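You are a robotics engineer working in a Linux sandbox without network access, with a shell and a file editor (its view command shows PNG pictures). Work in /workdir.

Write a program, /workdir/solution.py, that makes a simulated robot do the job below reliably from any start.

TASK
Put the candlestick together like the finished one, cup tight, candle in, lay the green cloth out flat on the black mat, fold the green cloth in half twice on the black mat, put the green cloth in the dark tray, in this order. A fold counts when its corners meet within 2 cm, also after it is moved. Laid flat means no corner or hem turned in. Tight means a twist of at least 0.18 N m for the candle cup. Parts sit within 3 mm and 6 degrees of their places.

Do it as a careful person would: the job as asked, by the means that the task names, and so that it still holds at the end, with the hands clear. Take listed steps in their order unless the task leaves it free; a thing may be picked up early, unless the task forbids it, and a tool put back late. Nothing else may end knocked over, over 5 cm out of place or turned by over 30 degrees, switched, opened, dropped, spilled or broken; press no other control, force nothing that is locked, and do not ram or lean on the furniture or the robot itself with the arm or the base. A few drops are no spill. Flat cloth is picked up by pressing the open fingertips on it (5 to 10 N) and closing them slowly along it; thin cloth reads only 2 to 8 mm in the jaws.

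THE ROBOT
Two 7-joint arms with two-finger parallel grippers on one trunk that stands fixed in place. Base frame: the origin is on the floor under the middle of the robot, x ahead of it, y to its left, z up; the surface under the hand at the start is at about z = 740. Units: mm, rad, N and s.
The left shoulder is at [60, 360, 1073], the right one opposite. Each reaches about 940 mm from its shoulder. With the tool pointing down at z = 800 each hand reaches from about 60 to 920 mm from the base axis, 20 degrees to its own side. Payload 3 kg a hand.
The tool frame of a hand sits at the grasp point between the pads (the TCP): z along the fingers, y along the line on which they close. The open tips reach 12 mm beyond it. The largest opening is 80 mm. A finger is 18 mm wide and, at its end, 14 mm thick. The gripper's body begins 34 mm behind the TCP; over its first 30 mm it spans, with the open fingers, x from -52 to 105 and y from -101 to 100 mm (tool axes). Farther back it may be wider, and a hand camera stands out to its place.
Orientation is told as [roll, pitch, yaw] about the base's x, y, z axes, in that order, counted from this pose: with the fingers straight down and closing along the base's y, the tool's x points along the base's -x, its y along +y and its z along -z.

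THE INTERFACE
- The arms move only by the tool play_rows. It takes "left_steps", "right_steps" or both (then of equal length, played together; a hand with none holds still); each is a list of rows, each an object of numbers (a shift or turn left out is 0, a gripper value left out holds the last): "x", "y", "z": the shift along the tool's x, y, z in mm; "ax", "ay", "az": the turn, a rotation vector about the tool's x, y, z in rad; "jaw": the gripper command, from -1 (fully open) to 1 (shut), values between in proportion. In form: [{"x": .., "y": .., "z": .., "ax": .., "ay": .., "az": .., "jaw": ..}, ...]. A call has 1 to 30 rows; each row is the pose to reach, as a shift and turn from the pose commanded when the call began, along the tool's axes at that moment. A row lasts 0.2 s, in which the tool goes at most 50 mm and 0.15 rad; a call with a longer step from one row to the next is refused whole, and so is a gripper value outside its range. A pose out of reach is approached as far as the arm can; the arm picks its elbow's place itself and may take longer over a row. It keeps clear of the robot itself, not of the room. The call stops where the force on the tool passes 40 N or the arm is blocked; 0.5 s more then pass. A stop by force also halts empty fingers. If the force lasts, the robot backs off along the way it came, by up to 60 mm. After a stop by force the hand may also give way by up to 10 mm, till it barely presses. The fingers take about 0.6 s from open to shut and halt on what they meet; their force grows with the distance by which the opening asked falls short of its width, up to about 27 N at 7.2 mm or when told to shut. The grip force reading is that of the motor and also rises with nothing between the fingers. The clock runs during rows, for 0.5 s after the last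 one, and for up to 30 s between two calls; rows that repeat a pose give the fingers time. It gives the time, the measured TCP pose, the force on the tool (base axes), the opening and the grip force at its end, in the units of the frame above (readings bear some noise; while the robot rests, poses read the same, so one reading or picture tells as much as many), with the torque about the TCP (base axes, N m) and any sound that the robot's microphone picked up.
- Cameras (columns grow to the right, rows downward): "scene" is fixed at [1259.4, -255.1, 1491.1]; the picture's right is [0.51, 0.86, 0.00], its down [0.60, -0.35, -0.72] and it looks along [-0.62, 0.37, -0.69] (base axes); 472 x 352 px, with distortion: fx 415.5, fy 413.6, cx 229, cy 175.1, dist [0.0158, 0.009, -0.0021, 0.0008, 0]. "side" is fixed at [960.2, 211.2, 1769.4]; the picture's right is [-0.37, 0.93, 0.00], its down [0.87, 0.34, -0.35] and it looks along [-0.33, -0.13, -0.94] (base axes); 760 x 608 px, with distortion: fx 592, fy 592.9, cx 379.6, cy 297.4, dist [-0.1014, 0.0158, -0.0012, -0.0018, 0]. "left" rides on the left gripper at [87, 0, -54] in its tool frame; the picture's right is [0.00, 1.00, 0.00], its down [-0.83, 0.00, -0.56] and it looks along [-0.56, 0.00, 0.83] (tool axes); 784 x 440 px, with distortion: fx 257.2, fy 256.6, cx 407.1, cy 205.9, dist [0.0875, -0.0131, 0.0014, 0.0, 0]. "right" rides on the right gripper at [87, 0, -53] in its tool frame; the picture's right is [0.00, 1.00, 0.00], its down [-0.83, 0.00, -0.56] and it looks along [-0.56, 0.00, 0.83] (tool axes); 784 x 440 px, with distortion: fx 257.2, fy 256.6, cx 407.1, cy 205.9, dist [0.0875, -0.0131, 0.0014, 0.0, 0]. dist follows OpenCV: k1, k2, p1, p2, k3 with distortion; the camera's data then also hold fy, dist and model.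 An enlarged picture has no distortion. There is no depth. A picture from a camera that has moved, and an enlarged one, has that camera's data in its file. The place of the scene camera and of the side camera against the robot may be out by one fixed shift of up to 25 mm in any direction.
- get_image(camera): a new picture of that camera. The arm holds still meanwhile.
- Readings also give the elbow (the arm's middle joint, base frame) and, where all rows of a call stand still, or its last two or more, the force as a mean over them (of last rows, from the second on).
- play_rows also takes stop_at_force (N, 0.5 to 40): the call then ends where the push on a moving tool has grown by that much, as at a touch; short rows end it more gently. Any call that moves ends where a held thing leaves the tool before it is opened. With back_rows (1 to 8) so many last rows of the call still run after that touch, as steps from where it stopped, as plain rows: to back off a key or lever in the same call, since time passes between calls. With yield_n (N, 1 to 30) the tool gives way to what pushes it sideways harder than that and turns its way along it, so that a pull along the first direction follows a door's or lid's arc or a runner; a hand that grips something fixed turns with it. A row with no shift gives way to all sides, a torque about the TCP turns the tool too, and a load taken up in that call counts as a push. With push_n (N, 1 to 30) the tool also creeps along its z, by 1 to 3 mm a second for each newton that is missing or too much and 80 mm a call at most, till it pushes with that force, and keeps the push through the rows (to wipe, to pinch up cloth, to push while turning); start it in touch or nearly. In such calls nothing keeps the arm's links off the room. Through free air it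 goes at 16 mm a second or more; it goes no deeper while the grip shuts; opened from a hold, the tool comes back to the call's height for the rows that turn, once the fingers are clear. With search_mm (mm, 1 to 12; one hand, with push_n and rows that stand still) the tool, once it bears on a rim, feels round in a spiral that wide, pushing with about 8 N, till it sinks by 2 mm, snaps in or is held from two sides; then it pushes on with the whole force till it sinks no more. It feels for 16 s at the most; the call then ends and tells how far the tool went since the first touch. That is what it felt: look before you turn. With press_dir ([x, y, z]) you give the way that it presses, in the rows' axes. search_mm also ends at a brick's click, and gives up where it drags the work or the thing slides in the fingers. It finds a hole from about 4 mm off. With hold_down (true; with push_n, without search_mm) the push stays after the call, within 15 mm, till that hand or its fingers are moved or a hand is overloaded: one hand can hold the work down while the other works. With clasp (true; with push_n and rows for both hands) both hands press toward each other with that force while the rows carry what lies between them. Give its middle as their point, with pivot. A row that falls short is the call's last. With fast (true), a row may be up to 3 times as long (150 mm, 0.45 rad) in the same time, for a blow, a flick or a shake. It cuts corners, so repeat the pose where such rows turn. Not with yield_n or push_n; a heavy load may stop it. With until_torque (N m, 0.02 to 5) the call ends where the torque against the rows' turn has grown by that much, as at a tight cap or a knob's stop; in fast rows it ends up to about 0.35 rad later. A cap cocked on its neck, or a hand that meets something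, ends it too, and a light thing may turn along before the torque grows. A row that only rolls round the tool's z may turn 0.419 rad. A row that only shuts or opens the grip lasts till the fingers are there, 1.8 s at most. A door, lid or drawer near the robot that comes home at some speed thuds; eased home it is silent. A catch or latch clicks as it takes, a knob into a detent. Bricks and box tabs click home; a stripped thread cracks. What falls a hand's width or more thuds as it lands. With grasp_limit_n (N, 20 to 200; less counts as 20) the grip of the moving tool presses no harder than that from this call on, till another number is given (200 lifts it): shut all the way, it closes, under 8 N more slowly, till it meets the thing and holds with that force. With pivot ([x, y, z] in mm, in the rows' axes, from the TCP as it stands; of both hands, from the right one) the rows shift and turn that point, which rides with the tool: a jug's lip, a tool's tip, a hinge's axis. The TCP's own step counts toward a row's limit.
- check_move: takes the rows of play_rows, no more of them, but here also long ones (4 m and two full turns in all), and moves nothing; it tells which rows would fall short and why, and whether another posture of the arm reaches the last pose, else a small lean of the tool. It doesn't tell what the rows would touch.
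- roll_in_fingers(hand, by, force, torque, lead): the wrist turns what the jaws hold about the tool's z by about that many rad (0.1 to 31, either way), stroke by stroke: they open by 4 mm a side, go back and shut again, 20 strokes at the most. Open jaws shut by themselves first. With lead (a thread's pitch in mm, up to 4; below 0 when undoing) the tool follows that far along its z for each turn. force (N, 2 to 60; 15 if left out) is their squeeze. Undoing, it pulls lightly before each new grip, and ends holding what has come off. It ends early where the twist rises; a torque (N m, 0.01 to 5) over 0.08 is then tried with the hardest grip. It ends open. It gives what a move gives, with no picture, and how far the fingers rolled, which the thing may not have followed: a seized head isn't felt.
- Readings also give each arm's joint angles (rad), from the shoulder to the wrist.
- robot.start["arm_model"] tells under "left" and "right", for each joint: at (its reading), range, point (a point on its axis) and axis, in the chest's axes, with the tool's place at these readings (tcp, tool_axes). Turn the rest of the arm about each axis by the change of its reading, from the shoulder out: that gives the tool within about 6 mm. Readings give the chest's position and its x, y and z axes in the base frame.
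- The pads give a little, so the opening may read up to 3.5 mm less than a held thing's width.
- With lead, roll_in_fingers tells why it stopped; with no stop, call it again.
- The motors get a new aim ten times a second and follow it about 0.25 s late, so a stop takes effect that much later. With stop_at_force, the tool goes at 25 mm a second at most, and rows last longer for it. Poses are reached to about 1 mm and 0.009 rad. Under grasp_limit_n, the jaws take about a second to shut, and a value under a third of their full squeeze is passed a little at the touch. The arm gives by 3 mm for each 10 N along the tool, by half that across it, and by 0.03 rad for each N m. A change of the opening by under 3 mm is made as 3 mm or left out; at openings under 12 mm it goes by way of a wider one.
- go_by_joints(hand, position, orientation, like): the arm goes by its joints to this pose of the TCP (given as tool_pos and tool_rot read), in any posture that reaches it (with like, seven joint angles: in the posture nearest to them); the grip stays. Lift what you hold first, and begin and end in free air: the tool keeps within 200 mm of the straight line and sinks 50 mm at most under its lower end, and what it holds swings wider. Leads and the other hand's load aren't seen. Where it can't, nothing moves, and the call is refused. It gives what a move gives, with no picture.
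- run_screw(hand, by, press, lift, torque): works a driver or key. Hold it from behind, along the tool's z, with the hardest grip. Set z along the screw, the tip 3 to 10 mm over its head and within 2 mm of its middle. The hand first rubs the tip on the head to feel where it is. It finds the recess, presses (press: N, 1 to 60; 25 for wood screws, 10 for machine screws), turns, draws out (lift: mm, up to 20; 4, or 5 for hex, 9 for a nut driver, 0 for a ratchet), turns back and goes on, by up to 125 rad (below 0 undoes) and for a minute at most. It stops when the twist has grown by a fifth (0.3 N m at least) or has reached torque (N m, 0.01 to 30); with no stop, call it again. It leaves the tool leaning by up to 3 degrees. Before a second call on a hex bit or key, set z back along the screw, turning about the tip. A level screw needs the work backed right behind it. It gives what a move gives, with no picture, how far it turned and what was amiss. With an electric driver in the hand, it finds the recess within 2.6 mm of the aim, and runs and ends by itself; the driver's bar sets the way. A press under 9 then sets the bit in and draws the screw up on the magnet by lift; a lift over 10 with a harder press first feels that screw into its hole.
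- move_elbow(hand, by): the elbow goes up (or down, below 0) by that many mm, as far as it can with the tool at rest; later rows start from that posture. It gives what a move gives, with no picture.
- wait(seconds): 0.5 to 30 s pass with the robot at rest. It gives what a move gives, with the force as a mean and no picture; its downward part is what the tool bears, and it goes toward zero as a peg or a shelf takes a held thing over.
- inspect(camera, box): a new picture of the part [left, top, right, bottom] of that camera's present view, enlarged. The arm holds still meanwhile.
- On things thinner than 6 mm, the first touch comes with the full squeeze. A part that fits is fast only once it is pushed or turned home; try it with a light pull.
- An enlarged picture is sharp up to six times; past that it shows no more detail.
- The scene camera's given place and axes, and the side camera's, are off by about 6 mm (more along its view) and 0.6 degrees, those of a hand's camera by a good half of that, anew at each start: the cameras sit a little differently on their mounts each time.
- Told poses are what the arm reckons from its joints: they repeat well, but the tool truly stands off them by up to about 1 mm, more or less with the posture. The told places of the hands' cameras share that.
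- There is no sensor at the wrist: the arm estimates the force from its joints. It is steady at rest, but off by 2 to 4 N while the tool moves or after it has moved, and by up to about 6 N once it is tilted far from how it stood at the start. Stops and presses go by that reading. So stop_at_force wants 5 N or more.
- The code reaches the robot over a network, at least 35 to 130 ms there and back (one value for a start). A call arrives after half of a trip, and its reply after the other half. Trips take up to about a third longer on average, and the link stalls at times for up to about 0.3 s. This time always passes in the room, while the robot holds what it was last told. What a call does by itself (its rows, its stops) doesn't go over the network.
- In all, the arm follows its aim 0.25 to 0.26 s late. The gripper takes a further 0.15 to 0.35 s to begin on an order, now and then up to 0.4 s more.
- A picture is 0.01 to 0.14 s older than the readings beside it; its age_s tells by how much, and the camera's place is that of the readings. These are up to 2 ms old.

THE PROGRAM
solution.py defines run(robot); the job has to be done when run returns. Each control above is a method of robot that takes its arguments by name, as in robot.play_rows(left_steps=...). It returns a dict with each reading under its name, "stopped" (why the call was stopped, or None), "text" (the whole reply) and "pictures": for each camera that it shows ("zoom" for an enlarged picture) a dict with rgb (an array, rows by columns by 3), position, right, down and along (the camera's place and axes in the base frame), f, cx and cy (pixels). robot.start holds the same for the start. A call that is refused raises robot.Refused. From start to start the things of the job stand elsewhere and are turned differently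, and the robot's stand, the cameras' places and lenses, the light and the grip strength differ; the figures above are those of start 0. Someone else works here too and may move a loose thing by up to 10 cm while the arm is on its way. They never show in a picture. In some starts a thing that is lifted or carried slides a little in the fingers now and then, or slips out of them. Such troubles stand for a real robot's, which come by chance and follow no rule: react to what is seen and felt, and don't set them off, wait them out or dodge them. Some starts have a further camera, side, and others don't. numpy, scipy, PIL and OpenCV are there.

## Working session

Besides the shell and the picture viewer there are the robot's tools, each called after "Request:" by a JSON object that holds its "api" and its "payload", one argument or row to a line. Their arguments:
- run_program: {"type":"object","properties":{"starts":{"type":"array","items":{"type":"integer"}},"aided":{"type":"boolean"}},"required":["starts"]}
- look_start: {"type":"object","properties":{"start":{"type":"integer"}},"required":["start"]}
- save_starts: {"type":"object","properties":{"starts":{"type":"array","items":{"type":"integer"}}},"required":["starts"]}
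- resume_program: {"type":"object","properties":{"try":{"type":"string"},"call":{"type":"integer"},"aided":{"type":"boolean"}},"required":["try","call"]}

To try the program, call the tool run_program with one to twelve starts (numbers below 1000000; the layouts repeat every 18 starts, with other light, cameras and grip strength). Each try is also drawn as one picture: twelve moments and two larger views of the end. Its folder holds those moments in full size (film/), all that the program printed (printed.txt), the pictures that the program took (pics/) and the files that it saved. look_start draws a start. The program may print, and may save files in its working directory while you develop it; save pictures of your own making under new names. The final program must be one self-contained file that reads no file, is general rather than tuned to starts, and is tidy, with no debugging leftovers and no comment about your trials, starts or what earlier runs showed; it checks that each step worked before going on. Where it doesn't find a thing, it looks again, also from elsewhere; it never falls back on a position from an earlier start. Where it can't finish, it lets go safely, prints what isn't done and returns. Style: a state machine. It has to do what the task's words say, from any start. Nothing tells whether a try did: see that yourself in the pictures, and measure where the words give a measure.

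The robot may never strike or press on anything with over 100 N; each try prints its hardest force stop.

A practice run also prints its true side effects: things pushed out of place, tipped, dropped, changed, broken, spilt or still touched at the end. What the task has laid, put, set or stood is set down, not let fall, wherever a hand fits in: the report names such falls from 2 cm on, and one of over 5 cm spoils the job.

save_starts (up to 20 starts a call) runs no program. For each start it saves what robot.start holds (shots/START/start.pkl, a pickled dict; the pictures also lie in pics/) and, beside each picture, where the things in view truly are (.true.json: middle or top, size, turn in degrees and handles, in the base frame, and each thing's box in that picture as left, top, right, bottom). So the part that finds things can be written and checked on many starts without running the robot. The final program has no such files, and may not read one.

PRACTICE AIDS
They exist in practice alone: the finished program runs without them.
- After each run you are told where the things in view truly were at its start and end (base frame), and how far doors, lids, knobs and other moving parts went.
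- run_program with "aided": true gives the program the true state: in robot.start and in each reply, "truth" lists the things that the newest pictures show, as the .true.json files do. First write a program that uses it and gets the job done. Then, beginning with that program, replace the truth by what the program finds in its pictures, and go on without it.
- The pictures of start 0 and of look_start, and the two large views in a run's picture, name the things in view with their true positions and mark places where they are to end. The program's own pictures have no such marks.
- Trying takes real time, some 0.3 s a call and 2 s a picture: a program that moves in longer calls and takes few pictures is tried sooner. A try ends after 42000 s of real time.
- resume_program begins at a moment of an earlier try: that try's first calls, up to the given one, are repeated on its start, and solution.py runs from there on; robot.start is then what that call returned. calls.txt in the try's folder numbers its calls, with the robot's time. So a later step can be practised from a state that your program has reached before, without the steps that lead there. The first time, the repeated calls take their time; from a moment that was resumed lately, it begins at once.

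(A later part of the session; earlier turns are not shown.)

Request:
{"api": "run_program", "payload": {
  "starts": [60,61,62,63,64,65,66,67,68,69,70,71],
  "aided": true
}}

```text
start 60: the program ran to its end; ended at 1676 s after 884 calls; force stops 0; side effects: none; picture: runs/046_start60/film.png
truly, at the start (base frame, mm): candlestick foot middle [776.0, -167.0, 810.0], turned -98.0 degrees; brass ball middle [605.0, -139.0, 753.0], turned -121.0 degrees; brass stem middle [718.0, -300.0, 765.0], turned -96.0 degrees; brass collar middle [921.0, -166.0, 748.0], turned -104.0 degrees; drip pan middle [635.0, -209.0, 748.0], turned -96.0 degrees; red candle middle [770.0, -255.0, 790.0], turned -113.0 degrees; candle cup middle [700.0, -254.0, 758.0], turned -177.0 degrees; green cloth middle [759.0, 109.0, 764.0], its own corners [[753.0, 122.0, 743.0], [726.0, 14.0, 744.0], [723.0, 123.0, 762.0], [767.0, 234.0, 743.0]], 20% lying open; black mat top [760.0, 90.0, 742.0], turned -90.0 degrees; dark tray top [755.0, 400.0, 745.0], turned -90.0 degrees; dark tray middle [755.0, 400.0, 752.0], turned -90.0 degrees; brass finial middle [655.0, -815.0, 759.0], turned 180.0 degrees; gong beam middle [686.0, -625.0, 749.0], turned -90.0 degrees
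truly, at the end (base frame, mm): candlestick foot middle [611.0, -390.0, 810.0], turned -128.0 degrees; brass ball middle [610.0, -390.0, 781.0], turned -145.0 degrees; brass stem middle [611.0, -390.0, 819.0], turned -126.0 degrees; brass collar middle [611.0, -390.0, 852.0], turned -138.0 degrees; drip pan middle [611.0, -390.0, 868.0], turned -125.0 degrees; red candle middle [610.0, -390.0, 935.0], turned -114.0 degrees; candle cup middle [611.0, -390.0, 889.0], turned -91.0 degrees; green cloth middle [762.0, 401.0, 750.0], its own corners [[699.0, 328.0, 757.0], [714.0, 315.0, 751.0], [717.0, 319.0, 757.0], [716.0, 316.0, 749.0]], 27% lying open; black mat top [760.0, 90.0, 742.0], turned -90.0 degrees; dark tray top [755.0, 400.0, 745.0], turned -90.0 degrees; mallet rest middle [700.0, -382.0, 768.0], turned -90.0 degrees; mallet rest middle [700.0, -438.0, 768.0], turned -90.0 degrees; dark tray middle [755.0, 400.0, 752.0], turned -90.0 degrees; red crest middle [772.0, -410.0, 771.0], turned -90.0 degrees; gong post middle [850.0, -382.0, 857.0], turned -90.0 degrees; gong post middle [850.0, -438.0, 857.0], turned -90.0 degrees
FOLD_SECOND: the cloth slipped out of the fingers
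SPREAD: the hands were stopped while they carried the cloth
SPREAD: the hands were stopped while they carried the cloth
Not done as asked: fold the green cloth twice.

start 61: the program ran to its end; ended at 1518 s after 845 calls; force stops 0; side effects: none; picture: runs/046_start61/film.png
truly, at the start (base frame, mm): candlestick foot middle [788.0, -171.0, 810.0], turned -104.0 degrees; brass ball middle [604.0, -146.0, 753.0], turned -73.0 degrees; brass stem middle [658.0, -173.0, 765.0], turned -86.0 degrees; brass collar middle [881.0, -145.0, 748.0], turned -109.0 degrees; drip pan middle [611.0, -259.0, 748.0], turned -108.0 degrees; red candle middle [929.0, -175.0, 790.0], turned -50.0 degrees; candle cup middle [768.0, -292.0, 758.0], turned -173.0 degrees; green cloth middle [759.0, 109.0, 764.0], its own corners [[753.0, 122.0, 743.0], [726.0, 14.0, 744.0], [723.0, 123.0, 762.0], [767.0, 234.0, 743.0]], 20% lying open; black mat top [760.0, 90.0, 742.0], turned -90.0 degrees; dark tray top [755.0, 400.0, 745.0], turned -90.0 degrees; mallet rest middle [700.0, -382.0, 768.0], turned -90.0 degrees; mallet rest middle [700.0, -438.0, 768.0], turned -90.0 degrees; red crest middle [772.0, -410.0, 771.0], turned -90.0 degrees; gong post middle [850.0, -382.0, 857.0], turned -90.0 degrees; dark tray middle [755.0, 400.0, 752.0], turned -90.0 degrees
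truly, at the end (base frame, mm): candlestick foot middle [609.0, -392.0, 810.0], turned -128.0 degrees; brass ball middle [609.0, -392.0, 781.0], turned -97.0 degrees; brass stem middle [609.0, -392.0, 819.0], turned -108.0 degrees; brass collar middle [609.0, -392.0, 852.0], turned -138.0 degrees; drip pan middle [609.0, -392.0, 868.0], turned -133.0 degrees; red candle middle [609.0, -392.0, 935.0], turned -51.0 degrees; candle cup middle [609.0, -392.0, 889.0], turned 25.0 degrees; green cloth middle [759.0, 396.0, 749.0], its own corners [[700.0, 319.0, 756.0], [704.0, 314.0, 754.0], [711.0, 309.0, 749.0], [706.0, 318.0, 758.0]], 27% lying open; black mat top [760.0, 90.0, 742.0], turned -90.0 degrees; dark tray top [755.0, 400.0, 745.0], turned -90.0 degrees; mallet rest middle [700.0, -382.0, 768.0], turned -90.0 degrees; mallet rest middle [700.0, -438.0, 768.0], turned -90.0 degrees; dark tray middle [755.0, 400.0, 752.0], turned -90.0 degrees; red crest middle [772.0, -410.0, 771.0], turned -90.0 degrees; gong post middle [850.0, -382.0, 857.0], turned -90.0 degrees; gong post middle [850.0, -438.0, 857.0], turned -90.0 degrees
DONE 878.8
SPREAD: the fingers closed on nothing
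SPREAD: the hands were stopped while they carried the cloth
SPREAD: the hands were stopped while they carried the cloth
DONE 1515.6

start 62: the program ran to its end; ended at 1631 s after 924 calls; force stops 0; side effects: none; picture: runs/046_start62/film.png
truly, at the start (base frame, mm): candlestick foot middle [783.0, -178.0, 810.0], turned -88.0 degrees; brass ball middle [670.0, -135.0, 753.0], turned -76.0 degrees; brass stem middle [682.0, -235.0, 765.0], turned -89.0 degrees; brass collar middle [867.0, -145.0, 748.0], turned -85.0 degrees; drip pan middle [607.0, -235.0, 748.0], turned -105.0 degrees; red candle middle [861.0, -258.0, 790.0], turned -101.0 degrees; candle cup middle [692.0, -297.0, 758.0], turned -163.0 degrees; green cloth middle [759.0, 109.0, 764.0], its own corners [[753.0, 122.0, 743.0], [726.0, 14.0, 744.0], [723.0, 123.0, 762.0], [767.0, 234.0, 743.0]], 20% lying open; black mat top [760.0, 90.0, 742.0], turned -90.0 degrees; dark tray top [755.0, 400.0, 745.0], turned -90.0 degrees; dark tray middle [755.0, 400.0, 752.0], turned -90.0 degrees; mallet rest middle [700.0, -382.0, 768.0], turned -90.0 degrees; mallet rest middle [700.0, -438.0, 768.0], turned -90.0 degrees; gong post middle [850.0, -382.0, 857.0], turned -90.0 degrees; red crest middle [772.0, -410.0, 771.0], turned -90.0 degrees; gong post middle [850.0, -438.0, 857.0], turned -90.0 degrees
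truly, at the end (base frame, mm): candlestick foot middle [622.0, -352.0, 810.0], turned -109.0 degrees; brass ball middle [622.0, -352.0, 781.0], turned -98.0 degrees; brass stem middle [623.0, -352.0, 819.0], turned -109.0 degrees; brass collar middle [623.0, -352.0, 852.0], turned -106.0 degrees; drip pan middle [622.0, -352.0, 868.0], turned -126.0 degrees; red candle middle [623.0, -352.0, 935.0], turned -101.0 degrees; candle cup middle [622.0, -352.0, 889.0], turned 85.0 degrees; green cloth middle [764.0, 396.0, 750.0], its own corners [[716.0, 311.0, 746.0], [717.0, 311.0, 748.0], [720.0, 309.0, 758.0], [726.0, 309.0, 748.0]], 26% lying open; black mat top [760.0, 90.0, 742.0], turned -90.0 degrees; dark tray top [755.0, 400.0, 745.0], turned -90.0 degrees; mallet rest middle [700.0, -382.0, 768.0], turned -90.0 degrees; mallet rest middle [700.0, -438.0, 768.0], turned -90.0 degrees; dark tray middle [755.0, 400.0, 752.0], turned -90.0 degrees; red crest middle [772.0, -410.0, 771.0], turned -90.0 degrees; gong post middle [850.0, -382.0, 857.0], turned -90.0 degrees; gong post middle [850.0, -438.0, 857.0], turned -90.0 degrees
SURVEY: the dark tray is not to be seen
SURVEY: the dark tray is not to be seen
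SURVEY: the dark tray is not to be seen
SURVEY: the dark tray is not to be seen
SURVEY: the dark tray is not to be seen
DONE 1157.4
DONE 1628.7

start 63: the program ran to its end; ended at 1648 s after 876 calls; force stops 0; side effects: none; picture: runs/046_start63/film.png
truly, at the start (base frame, mm): candlestick foot middle [794.0, -161.0, 810.0], turned -96.0 degrees; brass ball middle [637.0, -141.0, 753.0], turned -94.0 degrees; brass stem middle [701.0, -277.0, 765.0], turned -103.0 degrees; brass collar middle [916.0, -132.0, 748.0], turned -125.0 degrees; drip pan middle [655.0, -218.0, 748.0], turned -83.0 degrees; red candle middle [854.0, -245.0, 790.0], turned -60.0 degrees; candle cup middle [791.0, -249.0, 758.0], turned 146.0 degrees; green cloth middle [759.0, 109.0, 764.0], its own corners [[753.0, 122.0, 743.0], [726.0, 14.0, 744.0], [723.0, 123.0, 762.0], [767.0, 234.0, 743.0]], 20% lying open; black mat top [760.0, 90.0, 742.0], turned -90.0 degrees; dark tray top [755.0, 400.0, 745.0], turned -90.0 degrees; mallet rest middle [700.0, -382.0, 768.0], turned -90.0 degrees; gong post middle [850.0, -382.0, 857.0], turned -90.0 degrees; mallet rest middle [700.0, -438.0, 768.0], turned -90.0 degrees; red crest middle [772.0, -410.0, 771.0], turned -90.0 degrees; gong post middle [850.0, -438.0, 857.0], turned -90.0 degrees; drilled parts block middle [775.0, -410.0, 751.0], turned -90.0 degrees
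truly, at the end (base frame, mm): candlestick foot middle [613.0, -386.0, 810.0], turned -110.0 degrees; brass ball middle [613.0, -386.0, 781.0], turned -109.0 degrees; brass stem middle [613.0, -386.0, 819.0], turned -118.0 degrees; brass collar middle [613.0, -386.0, 852.0], turned -143.0 degrees; drip pan middle [613.0, -386.0, 868.0], turned -98.0 degrees; red candle middle [613.0, -386.0, 935.0], turned -61.0 degrees; candle cup middle [613.0, -386.0, 889.0], turned 127.0 degrees; green cloth middle [762.0, 395.0, 750.0], its own corners [[722.0, 308.0, 749.0], [718.0, 313.0, 761.0], [709.0, 308.0, 754.0], [708.0, 314.0, 746.0]], 26% lying open; black mat top [760.0, 90.0, 742.0], turned -90.0 degrees; dark tray top [755.0, 400.0, 745.0], turned -90.0 degrees; mallet rest middle [700.0, -382.0, 768.0], turned -90.0 degrees; mallet rest middle [700.0, -438.0, 768.0], turned -90.0 degrees; dark tray middle [755.0, 400.0, 752.0], turned -90.0 degrees; red crest middle [772.0, -410.0, 771.0], turned -90.0 degrees; gong post middle [850.0, -382.0, 857.0], turned -90.0 degrees; gong post middle [850.0, -438.0, 857.0], turned -90.0 degrees
FOLD_SECOND: the fingers closed on nothing
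DONE 1645.6

start 64: the program ran to its end; ended at 712 s after 460 calls; force stops 0; side effects: none; picture: runs/046_start64/film.png
truly, at the start (base frame, mm): candlestick foot middle [795.0, -171.0, 810.0], turned -98.0 degrees; brass ball middle [695.0, -154.0, 753.0], turned -121.0 degrees; brass stem middle [716.0, -270.0, 765.0], turned -54.0 degrees; brass collar middle [907.0, -149.0, 748.0], turned -98.0 degrees; drip pan middle [631.0, -263.0, 748.0], turned -104.0 degrees; red candle middle [909.0, -249.0, 790.0], turned -89.0 degrees; candle cup middle [810.0, -291.0, 758.0], turned 163.0 degrees; green cloth middle [759.0, 109.0, 764.0], its own corners [[753.0, 122.0, 743.0], [726.0, 14.0, 744.0], [723.0, 123.0, 762.0], [767.0, 234.0, 743.0]], 20% lying open; black mat top [760.0, 90.0, 742.0], turned -90.0 degrees; dark tray top [755.0, 400.0, 745.0], turned -90.0 degrees; dark tray middle [755.0, 400.0, 752.0], turned -90.0 degrees; mallet rest middle [700.0, -382.0, 768.0], turned -90.0 degrees; mallet rest middle [700.0, -438.0, 768.0], turned -90.0 degrees; red crest middle [772.0, -410.0, 771.0], turned -90.0 degrees; gong post middle [850.0, -382.0, 857.0], turned -90.0 degrees; drilled parts block middle [775.0, -410.0, 751.0], turned -90.0 degrees
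truly, at the end (base frame, mm): candlestick foot middle [618.0, -397.0, 810.0], turned -132.0 degrees; brass ball middle [618.0, -398.0, 781.0], turned -154.0 degrees; brass stem middle [618.0, -397.0, 819.0], turned -84.0 degrees; brass collar middle [619.0, -397.0, 852.0], turned -130.0 degrees; drip pan middle [619.0, -397.0, 868.0], turned -137.0 degrees; red candle middle [619.0, -397.0, 935.0], turned -89.0 degrees; candle cup middle [618.0, -397.0, 889.0], turned 27.0 degrees; green cloth middle [764.0, 397.0, 749.0], its own corners [[722.0, 309.0, 746.0], [717.0, 309.0, 750.0], [715.0, 309.0, 751.0], [720.0, 310.0, 754.0]], 26% lying open; black mat top [760.0, 90.0, 742.0], turned -90.0 degrees; dark tray top [755.0, 400.0, 745.0], turned -90.0 degrees; mallet rest middle [700.0, -382.0, 768.0], turned -90.0 degrees; mallet rest middle [700.0, -438.0, 768.0], turned -90.0 degrees; dark tray middle [755.0, 400.0, 752.0], turned -90.0 degrees; red crest middle [772.0, -410.0, 771.0], turned -90.0 degrees; gong post middle [850.0, -382.0, 857.0], turned -90.0 degrees; gong post middle [850.0, -438.0, 857.0], turned -90.0 degrees
STOW: the folded cloth cannot be pinched
STOW: the folded cloth cannot be pinched
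STOW: the folded cloth cannot be pinched
STOW: the folded cloth cannot be pinched
STOW: the folded cloth cannot be pinched
STOW: the folded cloth cannot be pinched
STOW: the folded cloth cannot be pinched
STOW: the folded cloth cannot be pinched
STOW: the folded cloth cannot be pinched
Not done as asked: put the green cloth in the dark tray.

start 65: the program ran to its end; ended at 1504 s after 861 calls; force stops 0; side effects: none; picture: runs/046_start65/film.png
truly, at the start (base frame, mm): candlestick foot middle [790.0, -166.0, 810.0], turned -101.0 degrees; brass ball middle [588.0, -130.0, 753.0], turned -102.0 degrees; brass stem middle [677.0, -268.0, 765.0], turned -57.0 degrees; brass collar middle [921.0, -164.0, 748.0], turned -98.0 degrees; drip pan middle [601.0, -223.0, 748.0], turned -75.0 degrees; red candle middle [821.0, -280.0, 790.0], turned -84.0 degrees; candle cup middle [684.0, -201.0, 758.0], turned -141.0 degrees; green cloth middle [759.0, 109.0, 764.0], its own corners [[753.0, 122.0, 743.0], [726.0, 14.0, 744.0], [723.0, 123.0, 762.0], [767.0, 234.0, 743.0]], 20% lying open; black mat top [760.0, 90.0, 742.0], turned -90.0 degrees; dark tray top [755.0, 400.0, 745.0], turned -90.0 degrees; dark tray middle [755.0, 400.0, 752.0], turned -90.0 degrees; mallet rest middle [700.0, -382.0, 768.0], turned -90.0 degrees; mallet rest middle [700.0, -438.0, 768.0], turned -90.0 degrees; red crest middle [772.0, -410.0, 771.0], turned -90.0 degrees; gong post middle [850.0, -382.0, 857.0], turned -90.0 degrees; drilled parts block middle [775.0, -410.0, 751.0], turned -90.0 degrees
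truly, at the end (base frame, mm): candlestick foot middle [613.0, -386.0, 810.0], turned -117.0 degrees; brass ball middle [613.0, -386.0, 781.0], turned -123.0 degrees; brass stem middle [613.0, -386.0, 819.0], turned -73.0 degrees; brass collar middle [613.0, -386.0, 852.0], turned -112.0 degrees; drip pan middle [613.0, -386.0, 868.0], turned -93.0 degrees; red candle middle [613.0, -386.0, 935.0], turned -84.0 degrees; candle cup middle [613.0, -386.0, 889.0], turned 173.0 degrees; green cloth middle [666.0, 123.0, 750.0], its own corners [[629.0, 10.0, 746.0], [606.0, 43.0, 745.0], [562.0, 118.0, 748.0], [560.0, 149.0, 755.0]], 34% lying open; black mat top [760.0, 90.0, 742.0], turned -90.0 degrees; dark tray top [755.0, 400.0, 745.0], turned -90.0 degrees; mallet rest middle [700.0, -382.0, 768.0], turned -90.0 degrees; mallet rest middle [700.0, -438.0, 768.0], turned -90.0 degrees; dark tray middle [755.0, 400.0, 752.0], turned -90.0 degrees; red crest middle [772.0, -410.0, 771.0], turned -90.0 degrees; gong post middle [850.0, -382.0, 857.0], turned -90.0 degrees; gong post middle [850.0, -438.0, 857.0], turned -90.0 degrees
THREAD_PART: the collar slipped out of the fingers
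SET_ON_CUP: the cup slipped out of the fingers
SPREAD: the way down to the cloth was blocked
Not done as asked: fold the green cloth twice; put the green cloth in the dark tray.

start 66: the program ran to its end; ended at 1476 s after 774 calls; force stops 0; side effects: none; picture: runs/046_start66/film.png
truly, at the start (base frame, mm): candlestick foot middle [766.0, -157.0, 810.0], turned -87.0 degrees; brass ball middle [634.0, -148.0, 753.0], turned -105.0 degrees; brass stem middle [685.0, -225.0, 765.0], turned -117.0 degrees; brass collar middle [865.0, -158.0, 748.0], turned -96.0 degrees; drip pan middle [594.0, -220.0, 748.0], turned -107.0 degrees; red candle middle [857.0, -235.0, 790.0], turned -98.0 degrees; candle cup middle [746.0, -240.0, 758.0], turned 168.0 degrees; green cloth middle [759.0, 109.0, 764.0], its own corners [[753.0, 122.0, 743.0], [726.0, 14.0, 744.0], [723.0, 123.0, 762.0], [767.0, 234.0, 743.0]], 20% lying open; black mat top [760.0, 90.0, 742.0], turned -90.0 degrees; dark tray top [755.0, 400.0, 745.0], turned -90.0 degrees; mallet rest middle [700.0, -382.0, 768.0], turned -90.0 degrees; gong post middle [850.0, -382.0, 857.0], turned -90.0 degrees; mallet rest middle [700.0, -438.0, 768.0], turned -90.0 degrees; red crest middle [772.0, -410.0, 771.0], turned -90.0 degrees; dark tray middle [755.0, 400.0, 752.0], turned -90.0 degrees; gong post middle [850.0, -438.0, 857.0], turned -90.0 degrees
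truly, at the end (base frame, mm): candlestick foot middle [609.0, -386.0, 810.0], turned -108.0 degrees; brass ball middle [610.0, -386.0, 781.0], turned -126.0 degrees; brass stem middle [610.0, -386.0, 819.0], turned -138.0 degrees; brass collar middle [609.0, -386.0, 852.0], turned -125.0 degrees; drip pan middle [609.0, -386.0, 868.0], turned -128.0 degrees; red candle middle [610.0, -386.0, 935.0], turned -98.0 degrees; candle cup middle [609.0, -386.0, 889.0], turned -165.0 degrees; green cloth middle [776.0, 77.0, 744.0], its own corners [[632.0, 222.0, 749.0], [639.0, -64.0, 757.0], [883.0, -64.0, 757.0], [871.0, 219.0, 754.0]], 89% lying open; black mat top [760.0, 90.0, 742.0], turned -90.0 degrees; dark tray top [755.0, 400.0, 745.0], turned -90.0 degrees; mallet rest middle [700.0, -382.0, 768.0], turned -90.0 degrees; mallet rest middle [700.0, -438.0, 768.0], turned -90.0 degrees; dark tray middle [755.0, 400.0, 752.0], turned -90.0 degrees; red crest middle [772.0, -410.0, 771.0], turned -90.0 degrees; gong post middle [850.0, -382.0, 857.0], turned -90.0 degrees; gong post middle [850.0, -438.0, 857.0], turned -90.0 degrees
Not done as asked: lay the green cloth out flat; fold the green cloth twice; put the green cloth in the dark tray.

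start 67: the program ran to its end; ended at 1605 s after 888 calls; force stops 0; side effects: none; picture: runs/046_start67/film.png
truly, at the start (base frame, mm): candlestick foot middle [804.0, -170.0, 810.0], turned -92.0 degrees; brass ball middle [669.0, -159.0, 753.0], turned -75.0 degrees; brass stem middle [671.0, -225.0, 765.0], turned -83.0 degrees; brass collar middle [891.0, -147.0, 748.0], turned -86.0 degrees; drip pan middle [581.0, -137.0, 748.0], turned -91.0 degrees; red candle middle [891.0, -212.0, 790.0], turned -107.0 degrees; candle cup middle [733.0, -297.0, 758.0], turned -171.0 degrees; green cloth middle [759.0, 109.0, 764.0], its own corners [[753.0, 122.0, 743.0], [726.0, 14.0, 744.0], [723.0, 123.0, 762.0], [767.0, 234.0, 743.0]], 20% lying open; black mat top [760.0, 90.0, 742.0], turned -90.0 degrees; dark tray top [755.0, 400.0, 745.0], turned -90.0 degrees; brass finial middle [655.0, -815.0, 759.0], turned 180.0 degrees; brass finial middle [655.0, -880.0, 759.0], turned 180.0 degrees; gong beam middle [686.0, -625.0, 749.0], turned -90.0 degrees; mallet stand middle [745.0, -850.0, 752.0], turned -90.0 degrees; small mallet middle [745.0, -850.0, 764.0], turned -90.0 degrees; dark tray middle [755.0, 400.0, 752.0], turned -90.0 degrees
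truly, at the end (base frame, mm): candlestick foot middle [613.0, -388.0, 810.0], turned -118.0 degrees; brass ball middle [613.0, -389.0, 781.0], turned -113.0 degrees; brass stem middle [613.0, -388.0, 819.0], turned 13.0 degrees; brass collar middle [613.0, -388.0, 852.0], turned -111.0 degrees; drip pan middle [613.0, -388.0, 868.0], turned -113.0 degrees; red candle middle [613.0, -388.0, 935.0], turned -108.0 degrees; candle cup middle [613.0, -388.0, 889.0], turned -168.0 degrees; green cloth middle [753.0, 65.0, 744.0], its own corners [[905.0, 203.0, 753.0], [616.0, 211.0, 756.0], [604.0, -79.0, 749.0], [883.0, -61.0, 760.0]], 95% lying open; black mat top [760.0, 90.0, 742.0], turned -90.0 degrees; dark tray top [755.0, 400.0, 745.0], turned -90.0 degrees; mallet rest middle [700.0, -382.0, 768.0], turned -90.0 degrees; mallet rest middle [700.0, -438.0, 768.0], turned -90.0 degrees; dark tray middle [755.0, 400.0, 752.0], turned -90.0 degrees; red crest middle [772.0, -410.0, 771.0], turned -90.0 degrees; gong post middle [850.0, -382.0, 857.0], turned -90.0 degrees; gong post middle [850.0, -438.0, 857.0], turned -90.0 degrees
THREAD_PART: the ball slipped out of the fingers
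THREAD_PART: the stem slipped out of the fingers
Not done as asked: lay the green cloth out flat; fold the green cloth twice; put the green cloth in the dark tray.

start 68: the program ran to its end; ended at 1409 s after 786 calls; force stops 0; side effects: none; picture: runs/046_start68/film.png
truly, at the start (base frame, mm): candlestick foot middle [772.0, -181.0, 810.0], turned -94.0 degrees; brass ball middle [666.0, -151.0, 753.0], turned -74.0 degrees; brass stem middle [707.0, -270.0, 765.0], turned -77.0 degrees; brass collar middle [910.0, -134.0, 748.0], turned -75.0 degrees; drip pan middle [627.0, -261.0, 748.0], turned -101.0 degrees; red candle middle [906.0, -226.0, 790.0], turned -92.0 degrees; candle cup middle [825.0, -272.0, 758.0], turned -173.0 degrees; green cloth middle [759.0, 109.0, 764.0], its own corners [[753.0, 122.0, 743.0], [726.0, 14.0, 744.0], [723.0, 123.0, 762.0], [767.0, 234.0, 743.0]], 20% lying open; black mat top [760.0, 90.0, 742.0], turned -90.0 degrees; dark tray top [755.0, 400.0, 745.0], turned -90.0 degrees; mallet rest middle [700.0, -382.0, 768.0], turned -90.0 degrees; gong post middle [850.0, -382.0, 857.0], turned -90.0 degrees; mallet rest middle [700.0, -438.0, 768.0], turned -90.0 degrees; red crest middle [772.0, -410.0, 771.0], turned -90.0 degrees; gong post middle [850.0, -438.0, 857.0], turned -90.0 degrees; drilled parts block middle [775.0, -410.0, 751.0], turned -90.0 degrees
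truly, at the end (base frame, mm): candlestick foot middle [613.0, -389.0, 810.0], turned -104.0 degrees; brass ball middle [613.0, -389.0, 781.0], turned -89.0 degrees; brass stem middle [613.0, -390.0, 819.0], turned -89.0 degrees; brass collar middle [614.0, -390.0, 852.0], turned -97.0 degrees; drip pan middle [613.0, -390.0, 868.0], turned -112.0 degrees; red candle middle [613.0, -390.0, 935.0], turned -92.0 degrees; candle cup middle [613.0, -389.0, 889.0], turned -178.0 degrees; green cloth middle [757.0, 398.0, 749.0], its own corners [[703.0, 316.0, 753.0], [700.0, 318.0, 746.0], [709.0, 312.0, 746.0], [704.0, 320.0, 758.0]], 26% lying open; black mat top [760.0, 90.0, 742.0], turned -90.0 degrees; dark tray top [755.0, 400.0, 745.0], turned -90.0 degrees; mallet rest middle [700.0, -382.0, 768.0], turned -90.0 degrees; mallet rest middle [700.0, -438.0, 768.0], turned -90.0 degrees; dark tray middle [755.0, 400.0, 752.0], turned -90.0 degrees; red crest middle [772.0, -410.0, 771.0], turned -90.0 degrees; gong post middle [850.0, -382.0, 857.0], turned -90.0 degrees; gong post middle [850.0, -438.0, 857.0], turned -90.0 degrees
STAND_FOOT: the foot is not where it was
PUT_IN_CANDLE: the candle slipped out of the fingers
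DONE 1407.2

start 69: the program ran to its end; ended at 1441 s after 801 calls; force stops 0; side effects: none; picture: runs/046_start69/film.png
truly, at the start (base frame, mm): candlestick foot middle [796.0, -172.0, 810.0], turned -78.0 degrees; brass ball middle [636.0, -136.0, 753.0], turned -56.0 degrees; brass stem middle [693.0, -192.0, 765.0], turned -71.0 degrees; brass collar middle [886.0, -150.0, 748.0], turned -88.0 degrees; drip pan middle [607.0, -246.0, 748.0], turned -84.0 degrees; red candle middle [927.0, -195.0, 790.0], turned -111.0 degrees; candle cup middle [741.0, -301.0, 758.0], turned 141.0 degrees; green cloth middle [759.0, 109.0, 764.0], its own corners [[753.0, 122.0, 743.0], [726.0, 14.0, 744.0], [723.0, 123.0, 762.0], [767.0, 234.0, 743.0]], 20% lying open; black mat top [760.0, 90.0, 742.0], turned -90.0 degrees; dark tray top [755.0, 400.0, 745.0], turned -90.0 degrees; mallet rest middle [700.0, -382.0, 768.0], turned -90.0 degrees; mallet rest middle [700.0, -438.0, 768.0], turned -90.0 degrees; gong post middle [850.0, -382.0, 857.0], turned -90.0 degrees; gong post middle [850.0, -438.0, 857.0], turned -90.0 degrees; red crest middle [772.0, -410.0, 771.0], turned -90.0 degrees; drilled parts block middle [775.0, -410.0, 751.0], turned -90.0 degrees
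truly, at the end (base frame, mm): candlestick foot middle [608.0, -389.0, 810.0], turned -96.0 degrees; brass ball middle [608.0, -389.0, 781.0], turned -73.0 degrees; brass stem middle [608.0, -389.0, 819.0], turned -89.0 degrees; brass collar middle [608.0, -389.0, 852.0], turned -106.0 degrees; drip pan middle [608.0, -389.0, 868.0], turned -102.0 degrees; red candle middle [608.0, -389.0, 935.0], turned -111.0 degrees; candle cup middle [608.0, -389.0, 889.0], turned -20.0 degrees; green cloth middle [633.0, 111.0, 750.0], its own corners [[643.0, 153.0, 752.0], [595.0, 134.0, 769.0], [812.0, 130.0, 743.0], [608.0, -73.0, 754.0]], 53% lying open; black mat top [760.0, 90.0, 742.0], turned -90.0 degrees; dark tray top [755.0, 400.0, 745.0], turned -90.0 degrees; mallet rest middle [700.0, -382.0, 768.0], turned -90.0 degrees; mallet rest middle [700.0, -438.0, 768.0], turned -90.0 degrees; dark tray middle [755.0, 400.0, 752.0], turned -90.0 degrees; red crest middle [772.0, -410.0, 771.0], turned -90.0 degrees; gong post middle [850.0, -382.0, 857.0], turned -90.0 degrees; gong post middle [850.0, -438.0, 857.0], turned -90.0 degrees
THREAD_PART: the collar slipped out of the fingers
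Not done as asked: lay the green cloth out flat; fold the green cloth twice; put the green cloth in the dark tray.

start 70: the program ran to its end; ended at 3147 s after 1519 calls; force stops 0; side effects: none; picture: runs/046_start70/film.png
truly, at the start (base frame, mm): candlestick foot middle [798.0, -161.0, 810.0], turned -90.0 degrees; brass ball middle [655.0, -146.0, 753.0], turned -67.0 degrees; brass stem middle [701.0, -208.0, 765.0], turned -129.0 degrees; brass collar middle [894.0, -153.0, 748.0], turned -80.0 degrees; drip pan middle [622.0, -227.0, 748.0], turned -75.0 degrees; red candle middle [846.0, -262.0, 790.0], turned -97.0 degrees; candle cup middle [765.0, -287.0, 758.0], turned 163.0 degrees; green cloth middle [759.0, 109.0, 764.0], its own corners [[753.0, 122.0, 743.0], [726.0, 14.0, 744.0], [723.0, 123.0, 762.0], [767.0, 234.0, 743.0]], 20% lying open; black mat top [760.0, 90.0, 742.0], turned -90.0 degrees; dark tray top [755.0, 400.0, 745.0], turned -90.0 degrees; brass finial middle [655.0, -815.0, 759.0], turned 180.0 degrees; dark tray middle [755.0, 400.0, 752.0], turned -90.0 degrees; brass finial middle [655.0, -880.0, 759.0], turned 180.0 degrees; gong beam middle [686.0, -625.0, 749.0], turned -90.0 degrees; mallet stand middle [745.0, -850.0, 752.0], turned -90.0 degrees; small mallet middle [745.0, -850.0, 764.0], turned -90.0 degrees
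truly, at the end (base frame, mm): candlestick foot middle [612.0, -344.0, 810.0], turned -90.0 degrees; brass ball middle [612.0, -344.0, 781.0], turned -67.0 degrees; brass stem middle [612.0, -344.0, 819.0], turned -106.0 degrees; brass collar middle [896.0, -152.0, 748.0], turned -78.0 degrees; drip pan middle [622.0, -227.0, 748.0], turned -75.0 degrees; red candle middle [846.0, -262.0, 790.0], turned -97.0 degrees; candle cup middle [765.0, -287.0, 758.0], turned 163.0 degrees; green cloth middle [759.0, 109.0, 764.0], its own corners [[753.0, 122.0, 743.0], [726.0, 14.0, 744.0], [723.0, 123.0, 762.0], [767.0, 234.0, 743.0]], 20% lying open; black mat top [760.0, 90.0, 742.0], turned -90.0 degrees; dark tray top [755.0, 400.0, 745.0], turned -90.0 degrees; mallet rest middle [700.0, -382.0, 768.0], turned -90.0 degrees; mallet rest middle [700.0, -438.0, 768.0], turned -90.0 degrees; dark tray middle [755.0, 400.0, 752.0], turned -90.0 degrees; red crest middle [772.0, -410.0, 771.0], turned -90.0 degrees; gong post middle [850.0, -382.0, 857.0], turned -90.0 degrees; gong post middle [850.0, -438.0, 857.0], turned -90.0 degrees
STAND_FOOT: not to be seen: cup
FIND_PARTS: not to be seen: cup
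FIND_PARTS: not to be seen: collar
THREAD_PART: the stem slipped out of the fingers
FIND_PARTS: not to be seen: collar, cup
FIND_PARTS: not to be seen: collar, cup
FIND_PARTS: not to be seen: cup
FIND_PARTS: not to be seen: collar
FIND_PARTS: not to be seen: collar, cup
FIND_PARTS: not to be seen: collar, cup
THREAD_PART: the collar is hemmed in or out of reach
THREAD_PART: the fingers came down on something
FIND_PARTS: not to be seen: collar
FIND_PARTS: not to be seen: collar
THREAD_PART: the fingers came down on something
FIND_PARTS: not to be seen: collar
THREAD_PART: the fingers came down on something
FIND_PARTS: not to be seen: collar, cup
THREAD_PART: the fingers came down on something
THREAD_PART: the fingers came down on something
THREAD_PART: the fingers came down on something
FIND_PARTS: not to be seen: collar
FIND_PARTS: not to be seen: collar, cup
FIND_PARTS: not to be seen: collar
FIND_PARTS: not to be seen: cup
FIND_PARTS: not to be seen: collar
FIND_PARTS: not to be seen: collar
FIND_PARTS: not to be seen: collar, cup
Not done as asked: put the candlestick together; lay the green cloth out flat; fold the green cloth twice; put the green cloth in the dark tray.

start 71: the program ran to its end; ended at 796 s after 495 calls; force stops 0; side effects: none; picture: runs/046_start71/film.png
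truly, at the start (base frame, mm): candlestick foot middle [754.0, -175.0, 810.0], turned -92.0 degrees; brass ball middle [647.0, -148.0, 753.0], turned -115.0 degrees; brass stem middle [739.0, -258.0, 765.0], turned -55.0 degrees; brass collar middle [915.0, -144.0, 748.0], turned -90.0 degrees; drip pan middle [646.0, -239.0, 748.0], turned -66.0 degrees; red candle middle [804.0, -272.0, 790.0], turned -94.0 degrees; candle cup middle [722.0, -312.0, 758.0], turned -148.0 degrees; green cloth middle [759.0, 109.0, 764.0], its own corners [[753.0, 122.0, 743.0], [726.0, 14.0, 744.0], [723.0, 123.0, 762.0], [767.0, 234.0, 743.0]], 20% lying open; black mat top [760.0, 90.0, 742.0], turned -90.0 degrees; dark tray top [755.0, 400.0, 745.0], turned -90.0 degrees; mallet rest middle [700.0, -382.0, 768.0], turned -90.0 degrees; mallet rest middle [700.0, -438.0, 768.0], turned -90.0 degrees; gong post middle [850.0, -382.0, 857.0], turned -90.0 degrees; red crest middle [772.0, -410.0, 771.0], turned -90.0 degrees; drilled parts block middle [775.0, -410.0, 751.0], turned -90.0 degrees; gong post middle [850.0, -438.0, 857.0], turned -90.0 degrees
truly, at the end (base frame, mm): candlestick foot middle [608.0, -387.0, 810.0], turned -102.0 degrees; brass ball middle [608.0, -388.0, 781.0], turned -118.0 degrees; brass stem middle [608.0, -388.0, 819.0], turned -66.0 degrees; brass collar middle [608.0, -387.0, 852.0], turned -103.0 degrees; drip pan middle [608.0, -387.0, 868.0], turned -78.0 degrees; red candle middle [607.0, -388.0, 935.0], turned -93.0 degrees; candle cup middle [608.0, -387.0, 889.0], turned 112.0 degrees; green cloth middle [772.0, 389.0, 749.0], its own corners [[733.0, 298.0, 747.0], [738.0, 299.0, 746.0], [733.0, 297.0, 755.0], [731.0, 298.0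, 750.0]], 26% lying open; black mat top [760.0, 90.0, 742.0], turned -90.0 degrees; dark tray top [755.0, 400.0, 745.0], turned -90.0 degrees; mallet rest middle [700.0, -382.0, 768.0], turned -90.0 degrees; mallet rest middle [700.0, -438.0, 768.0], turned -90.0 degrees; dark tray middle [755.0, 400.0, 752.0], turned -90.0 degrees; red crest middle [772.0, -410.0, 771.0], turned -90.0 degrees; gong post middle [850.0, -382.0, 857.0], turned -90.0 degrees; gong post middle [850.0, -438.0, 857.0], turned -90.0 degrees
STOW: the folded cloth cannot be pinched
STOW: the folded cloth cannot be pinched
STOW: the folded cloth cannot be pinched
STOW: the folded cloth cannot be pinched
STOW: the folded cloth cannot be pinched
STOW: the folded cloth cannot be pinched
STOW: the folded cloth cannot be pinched
STOW: the folded cloth cannot be pinched
STOW: the folded cloth cannot be pinched
Not done as asked: put the green cloth in the dark tray.
```

```bash
cd /workdir; python tools/meas.py 046; grep -h "DRAG" runs/046_*/log.txt; for k in 60 61 62 63 64 65 66 67 68 69 71; do echo $k $(grep -m1 "STATE judge_open" runs/046_start$k/log.txt) $(grep STANDING runs/046_start$k/log.txt | cut -d' ' -f2 | tr '\n' ' '); done
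```

```text
60 ju20 tr30 aw80 aw96(m35 s230) to93(m16 s267) sm95(m11 s264) aw97(m14 s273) sm97(m13 s280) [F1 m10 6,18] !fold_s:slipp <se m45 D99/100>
     un26 tr27 aw54 aw59 aw81 to93(m35 s253) aw94(m20 s273) aw97(m13 s261) sm97(m10 s266) to94(m15 s253) sm93(m14 s256) !spread:were se87 !spread:were se48 aw96(m10 s280) to93(m17 s261) sm95(m10 s274) aw96(m17 s272) sm97(m12 s278) [F1 m8 3,3] <F2 m10 D20/21> <st m20 D21/22>
61 ju20 tr29 aw70 to96(m15 s283) sm98(m10 s267) aw97(m14 s279) sm97(m15 s281) [F1 m5 3,5] <F2 m6 D11/13> <st m5 D11/11>
     un20 !spread:close se20 tr29 tr36 aw63 tr32 aw71 to93(m22 s265) sm93(m23 s263) !spread:were se89 !spread:were se47 aw98(m7 s286) [F1 m7 4,8] <F2 m4 D15/16> <st m10 D15/16>
62 ju20 tr26 aw63 aw78 tr31 to80 aw90 to94(m9 s283) sm95(m8 s281) aw95(m12 s282) sm96(m12 s284) [F1 m4 9,6] <F2 m7 D9/10> <st m7 D9/9>
     un19 tr36 to30 aw36 aw65 aw87 sm87 to96(m8 s282) [F1 m7 9,12] <F2 m6 D11/16> <st m8 D10/13>
63 ju20 tr29 aw64 to95(m17 s265) sm96(m13 s270) [F1 m6 22,14] !fold_s:close [se m42 22,16] [se m42 22,16]
     un27 tr44 aw91(m23 s264) sm92(m21 s268) to94(m13 s267) sm95(m8 s267) aw98(m9 s284) to93(m11 s260) sm95(m8 s265) aw97(m10 s265) sm97(m6 s275) [F1 m9 7,17] <F2 m16 D26/28>
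     un17 tr24 tr51 aw55 tr32 aw69 to96(m14 s279) sm97(m11 s276) [F1 m9 25,13] <F2 m7 D14/18> <st m9 D15/18>
64 ju20 tr29 aw57 to93(m16 s262) sm98(m7 s286) [F1 m7 14,5] <F2 m6 D9/10> <st m5 D7/9> !stow:cloth <se m6 D7/9> !stow:cloth <se m6 D7/9> !stow:cloth <se m6 D7/9> !stow:cloth <se m6 D7/9> !stow:cloth <se m6 D7/9> !stow:cloth <se m5 D7/9> !stow:cloth <se m5 D7/9> !stow:cloth <se m6 D7/9> !stow:cloth
65 ju20 tr28 aw61 !spread:down se61 aw44 tr40 aw23 tr38 aw49 tr42 aw59 aw81 to96(m12 s281) sm97(m13 s279) [F1 m8 5,8] <F2 m8 D10/19> <sm m10 D9/12> <st m14 D10/14>
     un20 tr44 to82 aw89 to98(m16 s276) sm99(m6 s283) [F1 m3 7,5] <F2 m144 D155/155>
66 ju20 tr41 aw97(m11 s278) sm98(m10 s280) [F1 m15 13,16]
     un25 tr25 tr20 tr25 tr21 tr33 aw49 aw75 to93(m21 s275) sm97(m20 s285) aw96(m8 s275) sm96(m8 s281) [F1 m9 7,6] <F2 m23 D30/32>
     un21 tr29 tr31 tr36 aw85 to94(m11 s280) sm93(m12 s266) aw88 sm89
67 ju20 tr41 aw54 tr40 aw52 aw50 tr36 aw45 tr32 aw85 to91(m34 s258) aw94(m20 s276) sm96(m7 s276) to93(m24 s256) sm95(m24 s264) aw97(m19 s269) sm96(m13 s278) [F1 m17 19,13]
     un24 tr24 tr37 to38 aw71 to91(m36 s237) aw94(m27 s260) sm95(m26 s265)
68 ju20 tr31 aw69 to94(m10 s272) sm95(m13 s262) aw97(m13 s284) to94(m24 s268) sm97(m24 s267) aw97(m12 s267) sm97(m10 s268) to96(m25 s268) sm97(m22 s285) [F1 m6 5,7] <F2 m7 D15/16> <st m13 D16/18>
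     un15 tr40 aw40 to45 aw96(m12 s277) sm97(m11 s281) [F1 m7 8,4] <F2 m4 D11/15> <st m11 D11/15>
69 ju20 tr31 aw78 to96(m23 s287) sm99(m9 s290) [F1 m6 17,6] <F2 m16 D30/30>
     un34 aw38 aw52 tr37 aw39 aw37 tr31 aw74 to97(m5 s288) sm97(m6 s287) aw98(m7 s290) [F1 m7 4,8] <F2 m10 D19/19> <st m18 D22/22>
     un19 tr18 tr22 tr34 to53
71 ju20 tr29 aw47 to98(m17 s282) sm98(m15 s277) aw98(m13 s281) [F1 m3 4,5] <F2 m6 D10/13> <st m10 D7/10> !stow:cloth <se m10 D7/10> !stow:cloth <se m9 D7/10> !stow:cloth <se m9 D7/10> !stow:cloth <se m9 D7/10> !stow:cloth <se m10 D7/10> !stow:cloth <se m10 D7/10> !stow:cloth <se m10 D7/10> !stow:cloth <se m9 D7/10> !stow:cloth
DRAG drip pan [ 610.5 -259.8] [0. 0.] -1.62 [35.  0.  0.] [31.5 -0.2] 0.0
DRAG collar [ 880.2 -145.3] [0.5 0.1] -0.94 [-13.   32.5   0. ] [-12.3  32.3] 0.0
DRAG drip pan [ 581.7 -137.3] [0. 0.] -1.4 [24.9 24.6  0. ] [18.5 18.7] 0.0
DRAG collar [ 891.  -147.7] [ 0.5 -0.2] -0.95 [-24.3  25.1   0. ] [-22.7  23.7] 0.0
DRAG collar [ 914.  -144.8] [0.8 0.2] 2.95 [-35.    0.8   0. ] [-34.8   1.3] 0.0
DRAG drip pan [ 644.8 -239. ] [0. 0.] -1.3 [32.4 13.3  0. ] [-52.7  18.3] 0.0
60 STATE judge_open_cloth t 379.7 rt 1395 1.3
61 STATE judge_open_cloth t 511.4 rt 1928 3.8 7.0
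62 STATE judge_open_cloth t 603.8 rt 1984 3.7 6.4
63 STATE judge_open_cloth t 381.7 rt 1393 4.3
64 STATE judge_open_cloth t 379.3 rt 1319 1.6
65 STATE judge_open_cloth t 516.5 rt 1847 17.2 9.2
66 STATE judge_open_cloth t 370.5 rt 1307
67 STATE judge_open_cloth t 567.9 rt 1901
68 STATE judge_open_cloth t 441.3 rt 1584 5.8 6.4
69 STATE judge_open_cloth t 423.9 rt 1462 1.5
71 STATE judge_open_cloth t 448.1 rt 1587 5.1
```

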